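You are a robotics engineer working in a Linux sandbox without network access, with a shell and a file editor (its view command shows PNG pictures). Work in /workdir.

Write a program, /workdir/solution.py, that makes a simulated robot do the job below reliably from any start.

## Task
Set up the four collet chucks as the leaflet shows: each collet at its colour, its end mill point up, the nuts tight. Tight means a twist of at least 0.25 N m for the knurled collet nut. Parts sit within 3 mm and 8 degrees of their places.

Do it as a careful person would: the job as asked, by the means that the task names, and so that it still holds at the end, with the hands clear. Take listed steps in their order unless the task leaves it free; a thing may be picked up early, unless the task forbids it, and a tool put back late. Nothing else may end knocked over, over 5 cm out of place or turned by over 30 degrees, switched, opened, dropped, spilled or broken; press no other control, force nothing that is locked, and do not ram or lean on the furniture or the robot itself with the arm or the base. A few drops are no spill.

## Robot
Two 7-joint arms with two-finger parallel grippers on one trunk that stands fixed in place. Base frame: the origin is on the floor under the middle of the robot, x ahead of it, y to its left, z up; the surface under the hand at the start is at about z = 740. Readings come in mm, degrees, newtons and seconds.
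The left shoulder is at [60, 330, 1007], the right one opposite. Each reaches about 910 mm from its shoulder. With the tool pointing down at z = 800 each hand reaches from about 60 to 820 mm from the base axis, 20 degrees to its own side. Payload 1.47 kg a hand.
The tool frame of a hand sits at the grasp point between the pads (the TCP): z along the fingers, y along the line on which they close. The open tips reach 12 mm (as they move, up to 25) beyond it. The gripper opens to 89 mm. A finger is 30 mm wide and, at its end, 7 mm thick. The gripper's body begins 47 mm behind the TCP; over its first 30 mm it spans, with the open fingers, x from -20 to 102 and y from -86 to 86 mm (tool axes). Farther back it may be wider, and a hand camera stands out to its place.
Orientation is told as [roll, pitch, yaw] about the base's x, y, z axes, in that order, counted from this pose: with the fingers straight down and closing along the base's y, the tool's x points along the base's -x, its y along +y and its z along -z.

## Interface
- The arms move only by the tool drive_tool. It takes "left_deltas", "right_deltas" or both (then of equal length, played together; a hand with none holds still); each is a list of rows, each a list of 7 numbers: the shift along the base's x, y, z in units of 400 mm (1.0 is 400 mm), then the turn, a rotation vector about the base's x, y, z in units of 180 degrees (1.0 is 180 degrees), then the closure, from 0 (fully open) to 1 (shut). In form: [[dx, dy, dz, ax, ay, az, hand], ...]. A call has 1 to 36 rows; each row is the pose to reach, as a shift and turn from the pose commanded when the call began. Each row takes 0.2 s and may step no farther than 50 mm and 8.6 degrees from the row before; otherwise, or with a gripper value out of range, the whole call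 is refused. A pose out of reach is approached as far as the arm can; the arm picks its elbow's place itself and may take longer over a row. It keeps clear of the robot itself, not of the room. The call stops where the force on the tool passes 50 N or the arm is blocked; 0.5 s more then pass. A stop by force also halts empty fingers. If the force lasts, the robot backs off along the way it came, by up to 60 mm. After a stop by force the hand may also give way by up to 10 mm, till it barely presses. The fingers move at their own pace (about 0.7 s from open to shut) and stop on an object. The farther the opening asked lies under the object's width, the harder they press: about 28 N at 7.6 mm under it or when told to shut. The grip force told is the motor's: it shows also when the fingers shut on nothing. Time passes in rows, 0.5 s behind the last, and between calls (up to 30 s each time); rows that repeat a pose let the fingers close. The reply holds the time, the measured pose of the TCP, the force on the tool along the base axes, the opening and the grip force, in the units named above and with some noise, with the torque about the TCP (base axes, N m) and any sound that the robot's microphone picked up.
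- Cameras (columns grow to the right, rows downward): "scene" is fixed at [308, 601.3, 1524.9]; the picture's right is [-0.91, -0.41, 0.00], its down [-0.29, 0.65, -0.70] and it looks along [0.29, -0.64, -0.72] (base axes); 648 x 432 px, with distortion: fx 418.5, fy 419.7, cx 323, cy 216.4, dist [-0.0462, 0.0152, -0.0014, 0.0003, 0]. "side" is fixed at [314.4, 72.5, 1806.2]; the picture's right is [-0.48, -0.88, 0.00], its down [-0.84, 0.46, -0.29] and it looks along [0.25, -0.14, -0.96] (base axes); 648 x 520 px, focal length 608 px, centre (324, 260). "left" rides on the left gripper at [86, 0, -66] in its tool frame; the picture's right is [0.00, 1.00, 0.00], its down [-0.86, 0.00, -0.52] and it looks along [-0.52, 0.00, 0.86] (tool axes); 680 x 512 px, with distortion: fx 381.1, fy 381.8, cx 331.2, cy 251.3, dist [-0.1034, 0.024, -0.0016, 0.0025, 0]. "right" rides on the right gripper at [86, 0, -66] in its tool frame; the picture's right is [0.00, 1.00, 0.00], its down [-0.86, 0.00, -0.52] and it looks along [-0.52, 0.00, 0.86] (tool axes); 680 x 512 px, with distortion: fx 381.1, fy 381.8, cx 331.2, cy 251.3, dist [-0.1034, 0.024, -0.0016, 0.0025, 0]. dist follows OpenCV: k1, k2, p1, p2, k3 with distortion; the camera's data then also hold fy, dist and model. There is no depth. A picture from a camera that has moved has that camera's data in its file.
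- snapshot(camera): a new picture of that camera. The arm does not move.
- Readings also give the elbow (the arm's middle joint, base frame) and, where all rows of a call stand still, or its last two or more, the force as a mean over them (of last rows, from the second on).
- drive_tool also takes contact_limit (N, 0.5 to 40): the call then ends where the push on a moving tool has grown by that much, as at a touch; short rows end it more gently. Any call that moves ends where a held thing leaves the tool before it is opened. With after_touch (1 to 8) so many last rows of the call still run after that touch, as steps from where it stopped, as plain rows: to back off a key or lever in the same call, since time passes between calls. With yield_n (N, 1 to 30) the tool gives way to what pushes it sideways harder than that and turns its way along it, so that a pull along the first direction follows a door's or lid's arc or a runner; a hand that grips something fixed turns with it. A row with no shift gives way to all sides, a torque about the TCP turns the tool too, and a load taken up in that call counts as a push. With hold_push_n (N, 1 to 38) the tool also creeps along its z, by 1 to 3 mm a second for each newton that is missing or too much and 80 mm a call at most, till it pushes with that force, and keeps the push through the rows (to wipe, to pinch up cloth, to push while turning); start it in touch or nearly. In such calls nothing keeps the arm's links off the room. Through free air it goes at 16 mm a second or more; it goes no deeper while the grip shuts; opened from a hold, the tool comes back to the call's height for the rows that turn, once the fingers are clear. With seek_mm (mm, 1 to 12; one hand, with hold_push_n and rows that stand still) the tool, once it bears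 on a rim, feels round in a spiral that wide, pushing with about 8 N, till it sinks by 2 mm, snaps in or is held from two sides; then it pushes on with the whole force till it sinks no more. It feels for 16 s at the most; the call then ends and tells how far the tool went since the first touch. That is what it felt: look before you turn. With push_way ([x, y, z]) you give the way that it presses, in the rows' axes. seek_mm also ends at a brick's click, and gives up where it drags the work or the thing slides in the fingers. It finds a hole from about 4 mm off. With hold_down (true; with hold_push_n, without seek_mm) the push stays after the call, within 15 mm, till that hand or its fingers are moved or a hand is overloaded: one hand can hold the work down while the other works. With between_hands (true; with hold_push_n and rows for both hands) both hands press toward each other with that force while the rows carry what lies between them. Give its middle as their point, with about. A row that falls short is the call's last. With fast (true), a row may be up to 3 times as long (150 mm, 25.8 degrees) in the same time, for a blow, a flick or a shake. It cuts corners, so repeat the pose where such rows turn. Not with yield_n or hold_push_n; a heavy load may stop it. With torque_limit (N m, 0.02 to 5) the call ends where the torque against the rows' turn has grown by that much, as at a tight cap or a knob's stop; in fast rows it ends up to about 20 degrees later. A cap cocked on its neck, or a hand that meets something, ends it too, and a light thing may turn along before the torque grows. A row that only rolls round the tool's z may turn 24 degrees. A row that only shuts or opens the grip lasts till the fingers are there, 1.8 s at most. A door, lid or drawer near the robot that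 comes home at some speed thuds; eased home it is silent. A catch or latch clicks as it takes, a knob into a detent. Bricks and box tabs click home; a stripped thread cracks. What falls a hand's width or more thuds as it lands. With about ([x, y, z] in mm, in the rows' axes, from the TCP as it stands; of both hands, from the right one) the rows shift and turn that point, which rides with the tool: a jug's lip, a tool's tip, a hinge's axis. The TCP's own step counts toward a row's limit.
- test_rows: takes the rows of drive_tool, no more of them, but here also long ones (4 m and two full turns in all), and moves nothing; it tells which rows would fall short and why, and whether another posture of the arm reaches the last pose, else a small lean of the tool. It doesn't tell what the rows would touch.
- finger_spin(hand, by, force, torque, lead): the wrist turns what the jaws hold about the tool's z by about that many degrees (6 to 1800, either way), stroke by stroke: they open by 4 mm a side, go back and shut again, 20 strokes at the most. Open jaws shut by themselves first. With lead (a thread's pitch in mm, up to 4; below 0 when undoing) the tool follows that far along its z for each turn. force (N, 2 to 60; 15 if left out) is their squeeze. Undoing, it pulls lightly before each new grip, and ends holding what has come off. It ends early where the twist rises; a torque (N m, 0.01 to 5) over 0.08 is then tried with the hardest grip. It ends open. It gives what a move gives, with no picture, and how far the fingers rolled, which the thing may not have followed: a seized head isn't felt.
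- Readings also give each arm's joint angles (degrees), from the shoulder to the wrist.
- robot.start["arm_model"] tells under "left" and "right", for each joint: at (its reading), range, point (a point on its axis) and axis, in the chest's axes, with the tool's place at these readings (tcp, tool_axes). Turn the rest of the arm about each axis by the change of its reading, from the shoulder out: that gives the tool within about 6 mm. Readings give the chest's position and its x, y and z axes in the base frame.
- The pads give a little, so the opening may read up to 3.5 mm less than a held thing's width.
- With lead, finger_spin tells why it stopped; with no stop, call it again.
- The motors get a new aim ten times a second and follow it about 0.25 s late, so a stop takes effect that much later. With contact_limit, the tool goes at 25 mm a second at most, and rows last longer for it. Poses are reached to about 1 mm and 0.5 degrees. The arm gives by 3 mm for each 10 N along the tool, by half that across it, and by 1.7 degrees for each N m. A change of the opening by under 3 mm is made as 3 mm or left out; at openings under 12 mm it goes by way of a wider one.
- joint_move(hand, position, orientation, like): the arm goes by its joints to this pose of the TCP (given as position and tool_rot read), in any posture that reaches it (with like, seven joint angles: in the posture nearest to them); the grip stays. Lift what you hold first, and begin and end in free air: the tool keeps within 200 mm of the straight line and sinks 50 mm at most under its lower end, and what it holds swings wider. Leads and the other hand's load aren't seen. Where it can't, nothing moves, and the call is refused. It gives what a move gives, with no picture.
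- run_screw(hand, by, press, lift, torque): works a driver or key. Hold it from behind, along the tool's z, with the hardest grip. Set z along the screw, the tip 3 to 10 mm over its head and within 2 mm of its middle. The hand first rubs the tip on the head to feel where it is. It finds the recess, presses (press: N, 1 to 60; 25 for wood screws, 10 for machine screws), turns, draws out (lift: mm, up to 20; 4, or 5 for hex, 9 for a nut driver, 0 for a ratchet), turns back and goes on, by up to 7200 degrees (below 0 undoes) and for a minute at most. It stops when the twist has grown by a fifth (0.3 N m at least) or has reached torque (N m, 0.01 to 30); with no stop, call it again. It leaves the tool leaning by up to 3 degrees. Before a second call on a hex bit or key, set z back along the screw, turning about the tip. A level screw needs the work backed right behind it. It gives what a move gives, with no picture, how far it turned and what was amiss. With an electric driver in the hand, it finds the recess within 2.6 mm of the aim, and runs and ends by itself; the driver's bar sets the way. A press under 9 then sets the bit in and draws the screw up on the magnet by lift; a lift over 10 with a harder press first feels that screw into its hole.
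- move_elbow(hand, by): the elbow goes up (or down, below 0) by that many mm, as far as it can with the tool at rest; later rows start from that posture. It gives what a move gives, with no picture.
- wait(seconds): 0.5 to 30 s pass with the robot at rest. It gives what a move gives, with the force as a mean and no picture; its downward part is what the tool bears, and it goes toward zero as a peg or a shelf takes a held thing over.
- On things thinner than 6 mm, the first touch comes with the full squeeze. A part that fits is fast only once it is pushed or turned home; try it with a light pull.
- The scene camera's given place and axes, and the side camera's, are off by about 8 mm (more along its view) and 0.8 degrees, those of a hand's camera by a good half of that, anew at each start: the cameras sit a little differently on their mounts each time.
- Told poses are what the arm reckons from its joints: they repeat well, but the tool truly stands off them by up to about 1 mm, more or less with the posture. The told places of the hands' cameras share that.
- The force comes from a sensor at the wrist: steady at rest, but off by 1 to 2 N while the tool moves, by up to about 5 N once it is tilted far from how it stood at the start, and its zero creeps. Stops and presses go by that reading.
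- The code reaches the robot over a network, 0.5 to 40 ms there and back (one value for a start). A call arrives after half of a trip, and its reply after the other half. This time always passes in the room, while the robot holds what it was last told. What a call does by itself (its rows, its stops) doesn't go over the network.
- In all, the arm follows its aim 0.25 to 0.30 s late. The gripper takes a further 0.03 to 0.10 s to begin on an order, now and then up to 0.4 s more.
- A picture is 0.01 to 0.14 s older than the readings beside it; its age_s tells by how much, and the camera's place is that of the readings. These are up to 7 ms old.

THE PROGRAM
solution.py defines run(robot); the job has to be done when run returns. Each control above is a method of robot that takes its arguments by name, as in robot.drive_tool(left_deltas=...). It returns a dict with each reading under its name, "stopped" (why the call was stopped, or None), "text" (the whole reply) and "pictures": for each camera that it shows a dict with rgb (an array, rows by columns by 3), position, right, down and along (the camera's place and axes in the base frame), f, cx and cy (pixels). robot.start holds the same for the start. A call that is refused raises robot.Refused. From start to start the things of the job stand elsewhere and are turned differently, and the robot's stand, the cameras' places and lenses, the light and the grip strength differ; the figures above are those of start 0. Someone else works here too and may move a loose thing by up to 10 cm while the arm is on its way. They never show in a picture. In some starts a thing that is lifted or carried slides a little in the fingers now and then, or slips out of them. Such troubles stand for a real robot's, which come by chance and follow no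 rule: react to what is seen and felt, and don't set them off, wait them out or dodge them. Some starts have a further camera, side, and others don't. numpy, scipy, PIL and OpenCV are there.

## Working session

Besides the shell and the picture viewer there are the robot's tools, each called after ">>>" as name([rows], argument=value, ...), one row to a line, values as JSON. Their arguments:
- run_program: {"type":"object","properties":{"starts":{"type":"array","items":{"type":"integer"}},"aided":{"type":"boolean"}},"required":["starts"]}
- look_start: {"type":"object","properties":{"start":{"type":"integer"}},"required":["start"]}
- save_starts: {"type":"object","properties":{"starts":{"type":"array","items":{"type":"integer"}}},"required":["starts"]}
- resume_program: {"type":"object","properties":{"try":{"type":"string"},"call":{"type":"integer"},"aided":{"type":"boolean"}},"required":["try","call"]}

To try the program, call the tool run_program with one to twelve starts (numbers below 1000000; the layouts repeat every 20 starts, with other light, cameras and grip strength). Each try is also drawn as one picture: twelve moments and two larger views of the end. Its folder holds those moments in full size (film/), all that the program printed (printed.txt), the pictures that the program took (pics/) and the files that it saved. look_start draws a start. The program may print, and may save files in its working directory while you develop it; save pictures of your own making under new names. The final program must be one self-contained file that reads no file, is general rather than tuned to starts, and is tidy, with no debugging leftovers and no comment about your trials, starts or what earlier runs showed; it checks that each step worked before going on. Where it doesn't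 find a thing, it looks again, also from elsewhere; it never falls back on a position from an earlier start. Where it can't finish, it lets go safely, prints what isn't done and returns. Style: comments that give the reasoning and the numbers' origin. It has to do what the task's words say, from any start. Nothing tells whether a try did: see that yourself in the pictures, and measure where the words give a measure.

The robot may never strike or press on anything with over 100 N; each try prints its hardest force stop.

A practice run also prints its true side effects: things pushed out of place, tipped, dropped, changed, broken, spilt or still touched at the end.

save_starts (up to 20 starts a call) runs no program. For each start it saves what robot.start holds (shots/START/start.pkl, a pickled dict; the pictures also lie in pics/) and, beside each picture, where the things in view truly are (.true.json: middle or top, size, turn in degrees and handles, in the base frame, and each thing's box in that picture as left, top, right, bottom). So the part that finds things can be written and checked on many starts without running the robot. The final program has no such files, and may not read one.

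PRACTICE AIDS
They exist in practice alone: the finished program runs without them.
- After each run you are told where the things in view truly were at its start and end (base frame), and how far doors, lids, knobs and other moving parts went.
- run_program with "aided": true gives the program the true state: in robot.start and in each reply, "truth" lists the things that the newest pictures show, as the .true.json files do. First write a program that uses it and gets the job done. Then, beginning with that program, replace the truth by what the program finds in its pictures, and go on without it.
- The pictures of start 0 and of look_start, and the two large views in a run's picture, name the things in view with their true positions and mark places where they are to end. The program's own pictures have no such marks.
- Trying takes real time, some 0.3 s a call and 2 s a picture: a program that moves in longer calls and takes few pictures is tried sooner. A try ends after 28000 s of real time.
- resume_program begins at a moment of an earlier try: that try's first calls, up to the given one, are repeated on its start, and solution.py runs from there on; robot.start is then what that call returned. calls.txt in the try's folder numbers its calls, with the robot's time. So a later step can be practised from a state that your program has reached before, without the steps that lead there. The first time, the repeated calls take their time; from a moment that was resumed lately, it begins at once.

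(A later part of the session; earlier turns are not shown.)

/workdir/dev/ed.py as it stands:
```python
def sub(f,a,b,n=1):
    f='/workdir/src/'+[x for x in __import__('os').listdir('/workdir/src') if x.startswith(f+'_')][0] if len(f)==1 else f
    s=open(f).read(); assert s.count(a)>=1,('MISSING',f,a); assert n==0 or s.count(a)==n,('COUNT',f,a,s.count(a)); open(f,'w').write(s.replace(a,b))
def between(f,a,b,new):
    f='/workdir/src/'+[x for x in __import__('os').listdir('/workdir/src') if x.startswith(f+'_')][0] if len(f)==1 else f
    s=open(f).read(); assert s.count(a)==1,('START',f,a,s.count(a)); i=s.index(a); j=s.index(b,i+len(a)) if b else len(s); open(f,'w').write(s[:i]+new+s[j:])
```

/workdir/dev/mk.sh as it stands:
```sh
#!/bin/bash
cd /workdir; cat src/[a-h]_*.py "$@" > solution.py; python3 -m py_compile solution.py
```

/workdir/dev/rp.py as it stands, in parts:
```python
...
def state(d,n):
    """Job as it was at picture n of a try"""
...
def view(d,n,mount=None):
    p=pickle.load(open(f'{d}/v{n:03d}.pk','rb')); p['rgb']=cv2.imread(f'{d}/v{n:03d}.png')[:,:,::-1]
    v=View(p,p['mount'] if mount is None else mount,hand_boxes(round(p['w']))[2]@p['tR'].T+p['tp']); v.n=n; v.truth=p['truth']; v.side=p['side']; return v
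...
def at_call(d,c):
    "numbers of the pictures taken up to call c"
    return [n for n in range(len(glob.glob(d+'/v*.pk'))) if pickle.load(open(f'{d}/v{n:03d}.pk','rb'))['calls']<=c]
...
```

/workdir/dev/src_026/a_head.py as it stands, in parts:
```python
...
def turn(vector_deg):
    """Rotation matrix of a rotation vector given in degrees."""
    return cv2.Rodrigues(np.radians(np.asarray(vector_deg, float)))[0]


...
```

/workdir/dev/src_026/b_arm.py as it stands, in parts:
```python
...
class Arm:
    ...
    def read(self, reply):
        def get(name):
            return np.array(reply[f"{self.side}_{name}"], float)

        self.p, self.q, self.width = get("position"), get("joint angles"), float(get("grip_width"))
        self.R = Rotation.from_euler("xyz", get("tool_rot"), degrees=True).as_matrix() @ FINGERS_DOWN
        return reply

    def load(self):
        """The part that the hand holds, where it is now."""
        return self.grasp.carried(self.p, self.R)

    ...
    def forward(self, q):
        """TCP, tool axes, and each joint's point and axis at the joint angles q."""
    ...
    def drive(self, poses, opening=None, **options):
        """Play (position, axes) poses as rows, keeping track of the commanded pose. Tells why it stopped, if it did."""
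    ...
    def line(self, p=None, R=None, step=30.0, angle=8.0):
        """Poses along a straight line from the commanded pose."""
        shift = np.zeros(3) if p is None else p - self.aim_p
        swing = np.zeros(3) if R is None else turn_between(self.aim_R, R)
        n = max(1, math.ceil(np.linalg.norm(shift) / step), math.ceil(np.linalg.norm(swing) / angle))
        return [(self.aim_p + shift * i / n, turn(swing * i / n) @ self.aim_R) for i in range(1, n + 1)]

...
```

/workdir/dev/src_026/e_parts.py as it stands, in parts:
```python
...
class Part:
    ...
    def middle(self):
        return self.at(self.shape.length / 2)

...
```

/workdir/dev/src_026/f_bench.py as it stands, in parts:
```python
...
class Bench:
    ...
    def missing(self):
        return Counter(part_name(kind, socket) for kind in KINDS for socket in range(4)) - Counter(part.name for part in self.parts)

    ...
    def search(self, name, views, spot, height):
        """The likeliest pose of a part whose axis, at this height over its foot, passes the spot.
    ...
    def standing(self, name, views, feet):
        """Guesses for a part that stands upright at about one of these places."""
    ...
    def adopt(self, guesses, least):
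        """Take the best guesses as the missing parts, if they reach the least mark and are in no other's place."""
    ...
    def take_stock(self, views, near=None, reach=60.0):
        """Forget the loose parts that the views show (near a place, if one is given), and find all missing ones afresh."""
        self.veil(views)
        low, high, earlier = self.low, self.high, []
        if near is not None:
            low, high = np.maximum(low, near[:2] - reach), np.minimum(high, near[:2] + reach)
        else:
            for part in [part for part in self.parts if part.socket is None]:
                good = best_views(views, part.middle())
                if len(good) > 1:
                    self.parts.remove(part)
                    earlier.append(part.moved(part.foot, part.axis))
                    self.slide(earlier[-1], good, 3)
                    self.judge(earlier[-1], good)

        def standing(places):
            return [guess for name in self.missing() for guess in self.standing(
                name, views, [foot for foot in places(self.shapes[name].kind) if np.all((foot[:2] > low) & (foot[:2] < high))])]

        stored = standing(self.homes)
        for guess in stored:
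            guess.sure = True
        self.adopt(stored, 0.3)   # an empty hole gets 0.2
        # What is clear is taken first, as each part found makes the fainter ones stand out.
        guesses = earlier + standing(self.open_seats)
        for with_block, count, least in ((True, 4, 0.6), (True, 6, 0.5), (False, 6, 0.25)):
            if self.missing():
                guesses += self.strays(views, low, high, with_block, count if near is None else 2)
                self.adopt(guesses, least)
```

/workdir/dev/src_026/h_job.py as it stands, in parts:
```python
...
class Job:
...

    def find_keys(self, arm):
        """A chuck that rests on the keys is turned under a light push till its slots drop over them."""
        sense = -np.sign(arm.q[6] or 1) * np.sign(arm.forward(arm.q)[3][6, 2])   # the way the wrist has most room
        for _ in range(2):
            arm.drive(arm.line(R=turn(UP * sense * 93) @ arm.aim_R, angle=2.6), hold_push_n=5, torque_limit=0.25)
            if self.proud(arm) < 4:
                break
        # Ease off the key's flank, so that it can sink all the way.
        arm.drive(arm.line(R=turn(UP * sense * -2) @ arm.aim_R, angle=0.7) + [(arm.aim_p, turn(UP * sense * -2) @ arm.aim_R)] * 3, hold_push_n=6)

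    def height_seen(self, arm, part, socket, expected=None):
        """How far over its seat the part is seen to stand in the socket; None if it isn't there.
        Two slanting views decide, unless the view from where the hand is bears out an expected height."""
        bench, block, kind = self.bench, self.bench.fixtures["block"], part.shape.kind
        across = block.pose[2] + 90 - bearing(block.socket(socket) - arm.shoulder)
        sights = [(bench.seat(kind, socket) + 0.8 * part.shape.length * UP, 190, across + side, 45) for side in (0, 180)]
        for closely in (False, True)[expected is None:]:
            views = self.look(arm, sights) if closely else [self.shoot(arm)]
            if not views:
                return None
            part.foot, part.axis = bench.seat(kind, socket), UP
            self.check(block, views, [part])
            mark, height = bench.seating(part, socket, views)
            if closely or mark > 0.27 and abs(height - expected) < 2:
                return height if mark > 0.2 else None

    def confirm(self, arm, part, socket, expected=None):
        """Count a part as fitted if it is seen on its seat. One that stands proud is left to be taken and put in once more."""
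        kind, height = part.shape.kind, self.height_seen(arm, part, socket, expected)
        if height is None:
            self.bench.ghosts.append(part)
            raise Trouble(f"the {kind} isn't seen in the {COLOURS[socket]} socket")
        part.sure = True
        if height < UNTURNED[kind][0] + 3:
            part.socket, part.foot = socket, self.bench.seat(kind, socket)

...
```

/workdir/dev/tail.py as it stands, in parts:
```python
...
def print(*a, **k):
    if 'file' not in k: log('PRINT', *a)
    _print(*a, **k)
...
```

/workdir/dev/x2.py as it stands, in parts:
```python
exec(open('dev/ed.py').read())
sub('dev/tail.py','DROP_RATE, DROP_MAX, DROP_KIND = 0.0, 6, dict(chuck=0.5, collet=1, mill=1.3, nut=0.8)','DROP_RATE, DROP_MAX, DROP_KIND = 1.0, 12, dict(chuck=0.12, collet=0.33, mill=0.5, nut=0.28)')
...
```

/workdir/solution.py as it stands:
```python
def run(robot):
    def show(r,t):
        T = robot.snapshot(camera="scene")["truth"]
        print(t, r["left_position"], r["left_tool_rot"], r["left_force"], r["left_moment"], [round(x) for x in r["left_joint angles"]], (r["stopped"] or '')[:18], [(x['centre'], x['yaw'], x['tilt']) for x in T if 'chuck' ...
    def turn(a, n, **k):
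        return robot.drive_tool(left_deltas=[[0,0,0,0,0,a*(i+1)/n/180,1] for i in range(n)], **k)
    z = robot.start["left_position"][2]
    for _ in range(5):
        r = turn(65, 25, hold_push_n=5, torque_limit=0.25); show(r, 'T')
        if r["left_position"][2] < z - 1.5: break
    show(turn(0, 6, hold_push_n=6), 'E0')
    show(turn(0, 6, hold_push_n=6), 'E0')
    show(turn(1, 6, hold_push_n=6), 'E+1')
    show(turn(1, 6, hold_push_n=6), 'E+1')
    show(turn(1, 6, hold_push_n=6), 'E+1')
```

```bash
cd /workdir && cat > dev/x3.py <<'E'
import re,glob
for f in sorted(glob.glob('runs/02[256]_*/log.txt')):
    L=open(f).read().split('\n')
    for i,l in enumerate(L):
        if 'find_keys =' in l:
            j=i
            while 'lower' not in L[j]: j-=1
            zs=[]
            for k in range(j,i):
                m=re.search(r"drive_tool (\{.*?\}) \[[-\d.]+, [-\d.]+, ([\d.]+)\] F \[[-\d.]+, [-\d.]+, ([-\d.]+)\].* w [\d.]+ (\S+)",L[k])
                if m:
                    t='C' if 'contact' in m[1] else 'S' if 'seek' in m[1] else 'T' if 'torque' in m[1] else 'E'
                    zs.append((t,float(m[2]),m[4][:1]))
            z0=[z for t,z,_ in zs if t in 'CS']
            z0=z0[-1] if z0 else zs[0][1]
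            h=next((x for x in L[i:i+40] if 'height_seen' in x),'')
            print(f[13:17],' '.join(f"{t}{z-z0:+.1f}{'*' if s=='s' else ''}" for t,z,s in zs), re.search(r'proud \S+',l)[0][6:], 'h', h.split('=')[1].split()[0] if h else '', end=' | ')
    print()
E
python3 dev/x3.py
```

```text
t141 C+0.0* T-0.7 E-0.5 3.7 h 5.12 | t141 C+0.0* T-0.2 T-3.4* E-6.2 -1.4 h 0.41 | t141 C+0.0* T-4.0* E-6.0 0.1 h 0.52 | t141 C+0.0* T-4.8* E-6.4 -0.4 h 0.25 | t141 C+0.0* T-0.1 T-5.1* E-6.2 -0.7 h 0.30 | 
t145 C+0.0* T-0.2 T-3.4* E-5.9 -0.3 h -0.89 | t145 C+0.0* T-0.1 T-4.2* E-6.3 -0.2 h -1.17 | t145 C+0.0* T-5.1* E-6.0 -0.1 h -1.80 | t145 C+0.0* T-3.8* E-5.7 -0.1 h -0.71 | 
t146 C+0.0* T-0.2 T-0.2 E-0.2 5.8 h 5.36 | t146 C+0.0* T-0.2 T-4.9* E-6.2 -0.6 h -0.21 | t146 C+0.0* T+0.1 T-2.8* E-6.1 -0.1 h -0.48 | t146 C+0.0* T-5.7* E-5.8 0.3 h -0.20 | t146 C+0.0* T-0.1 T-4.2* E-5.9 -0.3 h -0.49 | 
t148 C+0.0* T-0.3 T-3.6* E-6.7 -1.0 h -0.02 | t148 C+0.0* T-2.5 E-6.2 -0.4 h -0.32 | t148 C+0.0* T-0.1 T-2.8* E-5.8 0.3 h 0.08 | t148 C+0.0* T-3.5* E-6.0 -0.5 h 0.70 | 
t149 C+0.0* T+0.0 T-4.6* E-6.0 -0.2 h 0.10 | t149 C+0.0* T-4.1* E-6.1 -0.3 h -0.35 | t149 C+0.0* T-1.4* T-1.2* E-1.9 4.8 h -0.40 | t149 C+0.0* T-0.1 E-0.1 3.6 h 4.54 | t149 C+0.0* T-4.6* E-6.2 -1.6 h -0.03 | 
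t150 C+0.0* T-2.3* E-5.5 0.2 h 0.90 | t150 C+0.0* T-2.7* E-6.0 -0.2 h 0.42 | t150 C+0.0* T-0.3 T-3.8* E-6.6 -0.3 h 0.62 | t150 C+0.0* T-0.1 T-2.8* E-6.1 0.3 h -0.12 | 
t153 C+0.0* T-3.7* E-6.3 0.1 h 0.32 | t153 C+0.0* T-0.1 T-3.9* E-6.0 0.2 h -0.15 | t153 C+0.0* T+0.0 T-3.7* E-6.0 -0.1 h -0.63 | t153 C+0.0* T-3.4 E-6.3 -0.8 h 0.04 | 
t157 C+0.0* T-0.5 T-5.5* E-5.9 0.1 h -0.15 | t157 C+0.0* T-3.3* E-6.0 0.2 h 0.23 | t157 C+0.0* T-0.3 T-6.2* E-6.3 -0.5 h 0.54 | 
t160 C+0.0* T-0.1 T-2.7* E-6.3 -0.3 h 0.74 | t160 C+0.0* T+0.2 T-2.9* E-5.7 0.4 h -0.37 | t160 C+0.0* T-3.8* E-6.0 -0.3 h 0.15 | t160 C+0.0* T-3.5* E-6.0 -0.3 h 0.68 | 
t161 C+0.0* T-0.2 T-3.0* E-6.0 0.2 h -0.65 | t161 C+0.0* T-3.2* E-5.9 -0.1 h -0.35 | t161 C+0.0* T-3.7* E-6.1 0.0 h -0.24 | t161 C+0.0* T-0.2 T-4.6* E-6.0 -1.2 h -1.27 | 
t162 C+0.0* T-0.2 T-3.3* E-6.1 -0.1 h -0.60 | t162 C+0.0* T-5.5* E-5.7 0.0 h -0.67 | t162 C+0.0* T-0.2 T-3.8* E-6.3 -0.2 h -0.52 | t162 C+0.0* T-0.2 T-4.0* E-5.7 0.1 h -0.14 | 
t163 C+0.0* T-2.7* E-5.9 -0.1 h -0.25 | t163 C+0.0* T-1.8* T-2.0* E-5.9 0.3 h 0.17 | t163 C+0.0* T-3.7* E-6.0 -0.2 h 0.25 | t163 C+0.0* T-0.1 T-4.3* E-5.9 -0.4 h -0.34 | 
t164 C+0.0* T-3.5* E-5.9 0.0 h 1.03 | t164 C+0.0* T-0.2 T-2.8* E-6.0 -0.1 h 0.46 | t164 C+0.0* T-3.0* E-5.8 0.2 h 1.01 | t164 C+0.0* T-0.2 T-2.4* E-6.0 -0.5 h -0.22 | 
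t165 C+0.0* T-0.1 T-3.3* E-6.1 0.0 h -0.36 | t165 C+0.0* T+0.0 T-2.9* E-6.2 -0.2 h 0.40 | t165 C+0.0* T-3.1* E-6.0 0.0 h 0.17 | t165 C+0.0* T-4.6* E-6.0 -0.6 h 0.41 | 
t166 C+0.0* T-0.1 T-0.1 E-0.2 5.8 h 5.83 | t166 C+0.0* T+0.0 T-2.8* E-4.0 1.9 h 0.27 | t166 C+0.0* T-0.1 T-3.3* E-6.1 -0.3 h 0.90 | t166 C+0.0* T+0.1 T-2.6* E-5.9 -0.0 h 0.64 | t166 C+0.0* T+0.1 T-3.8* E-5.2 0.7 h -0.75 | 
t167 C+0.0* T-0.2 T-3.2* E-6.1 0.0 h -0.37 | t167 C+0.0* T-0.1 T-3.7* E-6.3 -0.2 h -0.57 | t167 C+0.0* T-0.4 T-3.5* E-6.4 -0.2 h -0.53 | t167 C+0.0* T-4.0* E-6.2 -0.4 h 0.45 | 
t168 C+0.0* T-2.5* E-6.0 -0.1 h -0.02 | t168 C+0.0* T-0.5 T-3.4* E-6.5 -0.7 h -1.71 | t168 C+0.0* T-0.1 T-2.6* E-6.0 -0.1 h 0.32 | t168 C+0.0* T-4.3* E-5.8 -0.2 h 0.17 | 
t169 C+0.0* T-4.0* E-5.7 0.4 h -0.01 | t169 C+0.0* T+0.2 T+0.1* E-0.1 5.7 h 4.72 | t169 C+0.0* T-3.7* E-6.0 -1.3 h -1.04 | t169 C+0.0* T-0.1 T-0.9* E-1.0 5.0 h 3.87 | t169 C+0.0* T-0.1 T-2.8* E-6.2 -0.6 h 0.32 | t169 C+0.0* T-0.1 T-2.1* E-6.0 -0.6 h -0.47 | 
t170 C+0.0* T-2.5* E-5.7 0.1 h 0.59 | t170 C+0.0* T-3.7* E-6.3 -0.3 h 0.45 | t170 C+0.0* T-0.4 T-3.2* E-6.4 -0.5 h 0.38 | t170 C+0.0* T-0.3 T-6.1* E-6.1 -0.3 h -0.54 | 
t171 C+0.0* T-0.1 T-4.3* E-6.0 -0.2 h -0.84 | t171 C+0.0* T-0.1 T-3.0* E-6.0 -0.3 h -0.01 | t171 C+0.0* T-3.9* E-6.0 -0.3 h -0.18 | 
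t172 C+0.0* T-2.9* E-6.0 -0.2 h 0.41 | t172 C+0.0* T-0.1 T-6.1* E-6.2 -0.3 h -0.23 | t172 C+0.0* T-0.2 T-4.0* E-6.4 -0.2 h -0.01 | t172 C+0.0* T+0.0 T-4.0* E-5.8 -0.3 h -0.24 | 
t173 C+0.0* T-3.3* E-5.9 0.1 h 0.66 | t173 C+0.0* T+0.0 T-0.3* E-0.4 5.7 h 4.38 | t173 C+0.0* T-0.1 T-2.9* E-5.5 2.7 h -0.12 | t173 C+0.0* T+0.0 T-0.7* E-5.7 0.0 h 0.93 | t173 C+0.0* T-0.2 T-4.4* E-6.0 -0.4 h 0.34 | 
t174 C+0.0* T+0.0 T-2.7* E-5.6 0.4 h -0.60 | t174 C+0.0* T-3.9* E-6.2 -0.4 h 0.51 | t174 C+0.0* T-0.1 T-2.9* E-6.1 0.2 h 0.52 | t174 C+0.0* T-3.8* E-6.1 0.1 h 0.38 | 
t175 C+0.0* T+0.1 T-4.3* E-5.7 -1.1 h -0.30 | t175 C+0.0* T-0.1 T-3.1* E-6.0 0.9 h 0.15 | t175 C+0.0* T-3.9* E-6.0 -0.2 h 0.23 | t175 C+0.0* T-3.6* E-5.8 0.3 h 0.41 | 
t176 C+0.0* T-3.6* E-5.8 0.3 h 0.37 | t176 C+0.0* T-0.1 T-3.3* E-6.2 -0.1 h 0.16 | t176 C+0.0* T-0.1 T-3.3* E-5.8 0.1 h -0.73 | t176 C+0.0* T-3.1* E-6.0 -0.2 h 0.24 | 
t177 C+0.0* T-0.4 T-5.6* E-5.6 0.5 h 0.48 | t177 C+0.0* T-2.7* E-5.8 -0.1 h 0.59 | t177 C+0.0* T-0.2 T-3.3* E-6.2 -0.2 h 0.40 | 
t178 C+0.0* T-0.1 T-0.2 E-0.2 5.7 h 6.01 | t178 C+0.0* T-2.9* E-5.8 0.3 h -0.09 | t178 C+0.0* T-0.2 T-3.1* E-6.1 -0.2 h 0.02 | t178 C+0.0* T-0.2 T-4.3* E-6.0 -0.0 h -0.45 | t178 C+0.0* T-4.6* E-6.1 -1.6 h 0.26 | 
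t179 C+0.0* T-2.7* E-6.1 -0.2 h 0.30 | t179 C+0.0* T-0.2 T-0.5* E-0.7 4.9 h 4.78 | t179 C+0.0* T-0.7 T-0.9* E-1.0 5.4 h 2.71 | t179 C+0.0* T-0.2 T-4.4* E-6.6 -0.3 h -1.19 | t179 C+0.0* T-5.1* E-6.0 -1.4 h -0.50 | 
```

```bash
cd /workdir && python3 - <<'E'
exec(open('dev/ed.py').read())
between('h','    def find_keys(self, arm):','    def height_seen','''    def find_keys(self, arm):
        """A chuck that rests on the keys is turned under a light push till its slots, half a turn apart, drop over them."""
        sense = -np.sign(arm.q[6] or 1) * np.sign(arm.forward(arm.q)[3][6, 2])   # the way the wrist has most room
        start, top = arm.aim_R, arm.p[2]
        # Rubbing may end a stroke early, and the slots may pass before it has dropped. So it also comes back, more slowly.
        for goal, pace in ((65, 2.6), (130, 2.6), (195, 2.6), (200, 2.0), (130, 2.0), (60, 2.0), (-10, 2.0)):
            stop = arm.drive(arm.line(R=turn(UP * sense * goal) @ start, angle=pace)[:36], hold_push_n=5, torque_limit=0.25)
            if stop or top - arm.p[2] > 1.5:
                arm.drive([(arm.aim_p, arm.aim_R)] * 6, hold_push_n=6)
            if top - arm.p[2] > 0.6 * KEY_HEIGHT:
                return

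''')
sub('h','if height < UNTURNED[kind][0] + 3:','if height < UNTURNED[kind][0] + (2 if kind == "chuck" else 3):   # a chuck may lean on one key')
sub('f','''        for guess in stored:
            guess.sure = True
''','''        for guess in stored:   # a fainter one may stand beside its place; end mills are always faint
            guess.sure = guess.score > 0.45 or guess.shape.kind == "mill"
''')
E
grep -h "take_stock" runs/02[256]_*/log.txt | sed 's/.*weakest \([0-9.]*\).*/\1/' | sort | uniq -c | awk '{printf "%s:%s ",$2,$1}'; cat dev/pt.py; cat dev/rp.py
```

```text
0.30:4 0.31:13 0.32:6 0.34:2 0.35:2 0.39:3 0.42:4 0.47:8 0.48:16 0.49:6 0.50:7 0.51:18 0.52:23 0.53:10 0.54:32 0.55:26 0.56:30 0.57:17 0.58:2 0.60:1 0.63:2 0.72:1 0.75:11 0.76:3 0.77:1 0.78:14 0.79:1 0.80:6 0.81:10 0.82:2 0.83:2 0.84:2 0.85:2 0.86:2 9.00:104 # perception test: pt.py runs/X... ; replays take_stock of all distinct surveys
exec(open('/workdir/dev/rp.py').read())
import collections
from multiprocessing import Pool
cv2.setNumThreads(1)
def surveys(d,every=False):
    L=[l.split() for l in open(d+'/log.txt')]
    sv=[int(l[0]) for l in L if len(l)>2 and l[2]=='survey']; ts=[int(l[0]) for l in L if len(l)>2 and l[2]=='take_stock']
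    P=[pickle.load(open(f,'rb')) for f in sorted(glob.glob(d+'/v*.pk'))]; seen=collections.Counter(); out=[]
    for a in sv[1:]:
        b=min([x for x in ts if x>a] or [0]); ns=[n for n,p in enumerate(P) if a<p['calls']<=b]
        if not 10<=len(ns)<=20 or len(P[ns[-1]]['fixtures'])<3 or not os.path.exists(f'{d}/v{ns[0]:03d}.png'): continue
        T={(nm(t),*t['centre']):t for n in ns for t in P[n]['truth'] if 'block' not in t['name']}
        key=frozenset((k[0],round(k[1]/8),round(k[2]/8)) for k,t in T.items() if 'mill' in k[0] and (t['tilt']>10 or k[3]<773) or 'collet' in k[0] and t['tilt']>10)
        seen[key]+=1
        if every or key and seen[key]<=2: out.append((d,ns))
    return out
def setup(d,ns):
    J,B,a,p=state(d,ns[-1]); vs=[view(d,n) for n in ns]
    T=list({(nm(t),*t['centre']):t for v in vs for t in v.truth if 'block' not in t['name']}.values())
    for n in FIXTURES: B.fixtures[n].fit(vs,(10,6,3,2))
    B.follow_block(); B.parts=[q for q in B.parts if q.socket is not None]
    return J,B,vs,T
def one(job):
    d,ns=job; J,B,vs,T=setup(d,ns); t0=time.process_time(); B.take_stock(vs); out=[]
    for t in T:
        c=np.array(t['centre']); name=nm(t); mine=[q for q in B.parts if q.name==name]
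        q=min(mine,key=lambda q:np.linalg.norm(q.middle()-c)) if mine else None
        e=np.linalg.norm(q.middle()-c) if q else 999
        if q and q.sure and e<6: continue
        out.append((d[5:],ns[0],name,c,t['tilt'],round(e,1),q and q.middle().round(),q and round(math.degrees(math.acos(q.axis[2]))),q and round(q.score,2)))
    return out,time.process_time()-t0
if __name__=='__main__':
    jobs=[j for d in sys.argv[1:] for j in surveys(d)]
    with Pool(2) as pool: res=pool.map(one,jobs,1)
    rows=[r for o,_ in res for r in o]; print(len(jobs),'surveys, cpu',np.mean([t for _,t in res]).round(1))
    for kind in ('mill','collet','nut','chuck'):
        R=[r for r in rows if kind in r[2]]; print(kind,len(R),'<4:',sum(r[5]<4 for r in R),'<25:',sum(r[5]<25 for r in R),'marks',np.percentile([r[8] for r in R if r[5]<4] or [0],[0,10,50]))
    for r in rows:
        if r[5]>=25: print(*r)
exec(open('/workdir/dev/v1.py').read())
class Rb: pass
def state(d,n):
    """Job as it was at picture n of a try"""
    r=Rb(); r.start=pickle.load(open(f'{d}/start.pk','rb')); J=Job(r); B=J.bench
    p=pickle.load(open(f'{d}/v{n:03d}.pk','rb'))
    if os.path.exists(f'{d}/bench.pk') and p['fixtures']: B.low,B.high,B.mat,B.leaflet=pickle.load(open(f'{d}/bench.pk','rb'))
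    B.fixtures={k:Fixture(k,v) for k,v in p['fixtures'].items()}
    for name,foot,axis,score,sure,socket in p['parts']:
        q=Part(name,B.shapes[name],foot,axis); q.score,q.sure,q.socket=score,sure,socket; B.parts.append(q)
    a=J.arms[p['side']=='right']; a.p,a.R,a.q,a.width=p['tp'],p['tR'],p['q'],p['w']; a.aim_p,a.aim_R=a.p,a.R; a.mount[:]=p['mount']
    if p['grasp']:
        name,foot,axis,w,o=p['grasp']; a.grasp=Grasp(Part(name,B.shapes[name],foot,axis),foot,axis,w,o)
    return J,B,a,p
def view(d,n,mount=None):
    p=pickle.load(open(f'{d}/v{n:03d}.pk','rb')); p['rgb']=cv2.imread(f'{d}/v{n:03d}.png')[:,:,::-1]
    v=View(p,p['mount'] if mount is None else mount,hand_boxes(round(p['w']))[2]@p['tR'].T+p['tp']); v.n=n; v.truth=p['truth']; v.side=p['side']; return v
def pics(d,ns,nc=4,s=0.5):
    sheet([label(cv2.resize(cv2.imread(f'{d}/v{n:03d}.png'),None,fx=s,fy=s,interpolation=cv2.INTER_AREA),str(n)) for n in ns],nc)
def at_call(d,c):
    "numbers of the pictures taken up to call c"
    return [n for n in range(len(glob.glob(d+'/v*.pk'))) if pickle.load(open(f'{d}/v{n:03d}.pk','rb'))['calls']<=c]
def overlay(d,n,B=None,s=1.0):
    v=view(d,n); B=B or state(d,n)[1]; im=rgb(v)
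    for p in B.parts:
        a,f=p.shape.facing(v,p.foot,p.axis); P=p.foot+p.shape.edges[a][:,:3]@f
        if (p.foot-v.pose()[0])@v.pose()[1][:,2]>20:
            for q in v.project(P): cv2.circle(im,(int(np.clip(q[0],-9,999)),int(np.clip(q[1],-9,999))),1,(0,255,255),-1)
    return label(cv2.resize(im[36:-36,36:-36],None,fx=s,fy=s,interpolation=cv2.INTER_AREA),str(n))
```

```bash
cd /workdir && cat > dev/x4.py <<'E'
import glob,pickle,collections,numpy as np
for d in sorted(glob.glob('runs/02[256]_*')):
    seen={}
    for f in sorted(glob.glob(d+'/v*.pk')):
        p=pickle.load(open(f,'rb'))
        for name,foot,axis,score,sure,socket in p['parts']:
            if sure and socket is None and 0<score<0.55 and ('mill' not in name or score<0.45): seen.setdefault((name,round(score,2)),(f[-6:-3],foot.round()))
    if seen: print(d[5:],seen)
E
python3 dev/x4.py
```

```text
022_start141 {('red mill', 0.43): ('140', array([780., -20., 743.])), ('red mill', 0.44): ('269', array([ 659., -353.,  746.]))}
022_start145 {('yellow mill', 0.39): ('116', array([ 700., -276.,  746.])), ('yellow mill', 0.42): ('162', array([ 700., -275.,  746.])), ('green mill', 0.44): ('310', array([465.,  13., 886.]))}
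022_start146 {('green collet', 0.52): ('135', array([668.,  23., 746.])), ('red mill', 0.44): ('188', array([743., 104., 801.])), ('red mill', 0.42): ('445', array([ 601., -360.,  740.]))}
022_start148 {('nut', 0.32): ('027', array([ 569., -121.,  756.])), ('nut', 0.31): ('066', array([ 569., -120.,  756.])), ('nut', 0.34): ('121', array([ 570., -119.,  756.])), ('nut', 0.35): ('155', array([ 570., -119.,  756.]))}
022_start149 {('chuck', 0.49): ('075', array([455., 380., 763.])), ('chuck', 0.54): ('086', array([614., 283., 763.]))}
022_start150 {('nut', 0.31): ('027', array([ 518., -434.,  756.])), ('nut', 0.3): ('230', array([ 519., -435.,  756.]))}
022_start157 {('chuck', 0.47): ('057', array([549., 163., 763.])), ('chuck', 0.54): ('082', array([387.,  39., 749.]))}
025_start168 {('nut', 0.32): ('027', array([ 568., -121.,  756.]))}
025_start169 {('blue mill', 0.43): ('102', array([567.,  42., 808.]))}
026_start170 {('nut', 0.31): ('027', array([ 518., -435.,  756.]))}
026_start172 {('chuck', 0.42): ('039', array([555., 328., 763.]))}
```

```bash
cd /workdir && python3 - <<'E'
exec(open('dev/ed.py').read())
between('f','        stored = standing(self.homes)','        for with_block, count, least','''        stored = [guess for guess in standing(self.homes) if guess.score > 0.3]   # an empty hole gets 0.2
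        for guess in stored:   # an end mill is always faint, another part only if it stands beside its place
            guess.sure = guess.score > 0.45 or guess.shape.kind == "mill"
        self.adopt([guess for guess in stored if guess.sure], 0.3)
        # What is clear is taken first, as each part found makes the fainter ones stand out.
        guesses = earlier + standing(self.open_seats) + [guess for guess in stored if not guess.sure]
''')
E
cat dev/v1.py | head -20
cat > dev/x5.py <<'E'
exec(open('/workdir/dev/rp.py').read())
cv2.setNumThreads(1)
for d in sys.argv[1:]:
    L=[l.split() for l in open(d+'/log.txt')]
    ts=[int(l[0]) for l in L if len(l)>2 and l[2]=='take_stock'][0]
    ns=at_call(d,ts); J,B,a,p=state(d,ns[-1]+1)
    M={}
    for n in range(ns[-1]+1,ns[-1]+150):
        q=pickle.load(open(f'{d}/v{n:03d}.pk','rb')); M.setdefault(q['side'],q['mount'])
        if len(M)==2: break
    vs=[view(d,n,M[pickle.load(open(f'{d}/v{n:03d}.pk','rb'))['side']]) for n in ns[:14]+ns[-3:]]
    B.parts=[]; B.take_stock(vs)
    print(d,[(q.name,q.middle().round(),round(q.score,2),q.sure) for q in B.parts if q.name=='nut'],dict(B.missing()))
E
export OMP_NUM_THREADS=1 OPENBLAS_NUM_THREADS=1; python3 dev/x5.py runs/022_start148 runs/022_start150 runs/025_start168 runs/026_start170; grep -n "nut" runs/025_start168/log.txt | grep -E "take |lastlook" | cut -c1-200 | tail -5
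```

```text
import sys,pickle,glob,time,os
for f in ('a_head','b_arm','c_view','d_things','e_parts','f_bench','g_plan','h_job'):
    if os.path.exists(f'/workdir/src/{f}.py'): exec(compile(open(f'/workdir/src/{f}.py').read(),f,'exec'))
np.set_printoptions(precision=2,suppress=True,linewidth=200)
def load(f,mount=None):
    p=pickle.load(open(f,'rb'))
    v=View(p,np.zeros(6) if mount is None else mount,hand_boxes(p['w'])[2]@p['tR'].T+p['tp'])
    v.name=f.split('/')[-1][:-4]; v.tp,v.tR,v.w,v.truth=p['tp'],p['tR'],p['w'],p['truth']
    return v
def rgb(v,g=0.75): return (255*(np.clip(np.exp(v.logs/79+2.4)-12,0,255)/255)**g).astype(np.uint8)[:,:,::-1].copy()
def sheet(ims,nc,out='dev/v.png'):
    H=max(i.shape[0] for i in ims); W=max(i.shape[1] for i in ims); nr=-(-len(ims)//nc); M=np.zeros((H*nr,W*nc,3),np.uint8)
    for k,i in enumerate(ims):
        if i.ndim==2: i=np.dstack([i]*3)
        M[k//nc*H:k//nc*H+i.shape[0],k%nc*W:k%nc*W+i.shape[1]]=i
    cv2.imwrite(out,M)
NAMES={'collet chuck':'chuck','knurled collet nut':'nut','six millimetre end mill':'red mill','eight millimetre end mill':'yellow mill','ten millimetre end mill':'green mill','twelve millimetre end mill':'blue mill'}
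def nm(t): return NAMES.get(t['name'],t['name'])
def scene(d,tags):
    M=pickle.load(open('dev/cal.pk','rb'))[d]; fx=[Fixture(n,M[n]) for n in('block','tray','rack')]
runs/022_start148 [('nut', array([ 576., -120.,  767.]), 0.89, False), ('nut', array([ 615., -420.,  751.]), 0.87, False), ('nut', array([ 570., -290.,  767.]), 0.84, False), ('nut', array([ 548., -226.,  767.]), 0.83, False)] {}
runs/022_start150 [('nut', array([ 521., -228.,  767.]), 0.83, True), ('nut', array([ 521., -296.,  767.]), 0.8, True), ('nut', array([ 438., -399.,  751.]), 0.82, False), ('nut', array([ 514., -443.,  767.]), 0.77, False)] {}
runs/025_start168 [('nut', array([ 574., -119.,  767.]), 0.83, False), ('nut', array([ 614., -418.,  751.]), 0.82, False), ('nut', array([ 568., -290.,  767.]), 0.82, False), ('nut', array([ 546., -225.,  767.]), 0.8, False)] {}
runs/026_start170 [('nut', array([ 521., -228.,  767.]), 0.85, True), ('nut', array([ 521., -296.,  767.]), 0.81, True), ('nut', array([ 437., -399.,  751.]), 0.85, False), ('nut', array([ 514., -443.,  767.]), 0.8, False)] {}
243: 313  502.4   take right [c1.2 [ 567.7 -120.8  785.7] z[  0   0 -10] q[ 22  24   0 108   0  48  64]] G(nut foot[ 0.   0.  29.7] ax[  0.    0.  -57.3] o62)
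269: 347  633.6   take right [c6.2 [ 613.7 -418.4  766.7] z[  0   0 -10] q[ 40  46 -60 103  46  60 -57]] G(nut foot[ 0.   0.  26.7] ax[  0.    0.  -57.3] o62)
297: 391  790.5   take right [c4.8 [ 570.5 -291.1  785.8] z[ -2   1 -10] q[   1   27    0  102    8   65 -156]] G(nut foot[-4.8 -0.  29.5] ax[ 14.8   0.  -55.3] o62)
325: 431  940.3   take left [c1.6 [ 544.4 -222.6  785.8] z[  1  -2 -10] q[ 48  51   0  68   3  46 -10]] G(nut foot[-4.8  0.  29.5] ax[ 14.8   0.  -55.3] o62)
```

```bash
cd /workdir && rm -rf runs/027_* runs/022_start14[1569] runs/022_start15[37] && df -h . | tail -1 && dev/mk.sh dev/tail.py && wc -l solution.py
```

```text
/dev/vda        252G  3.4G   78G   5% /
2122 solution.py
```

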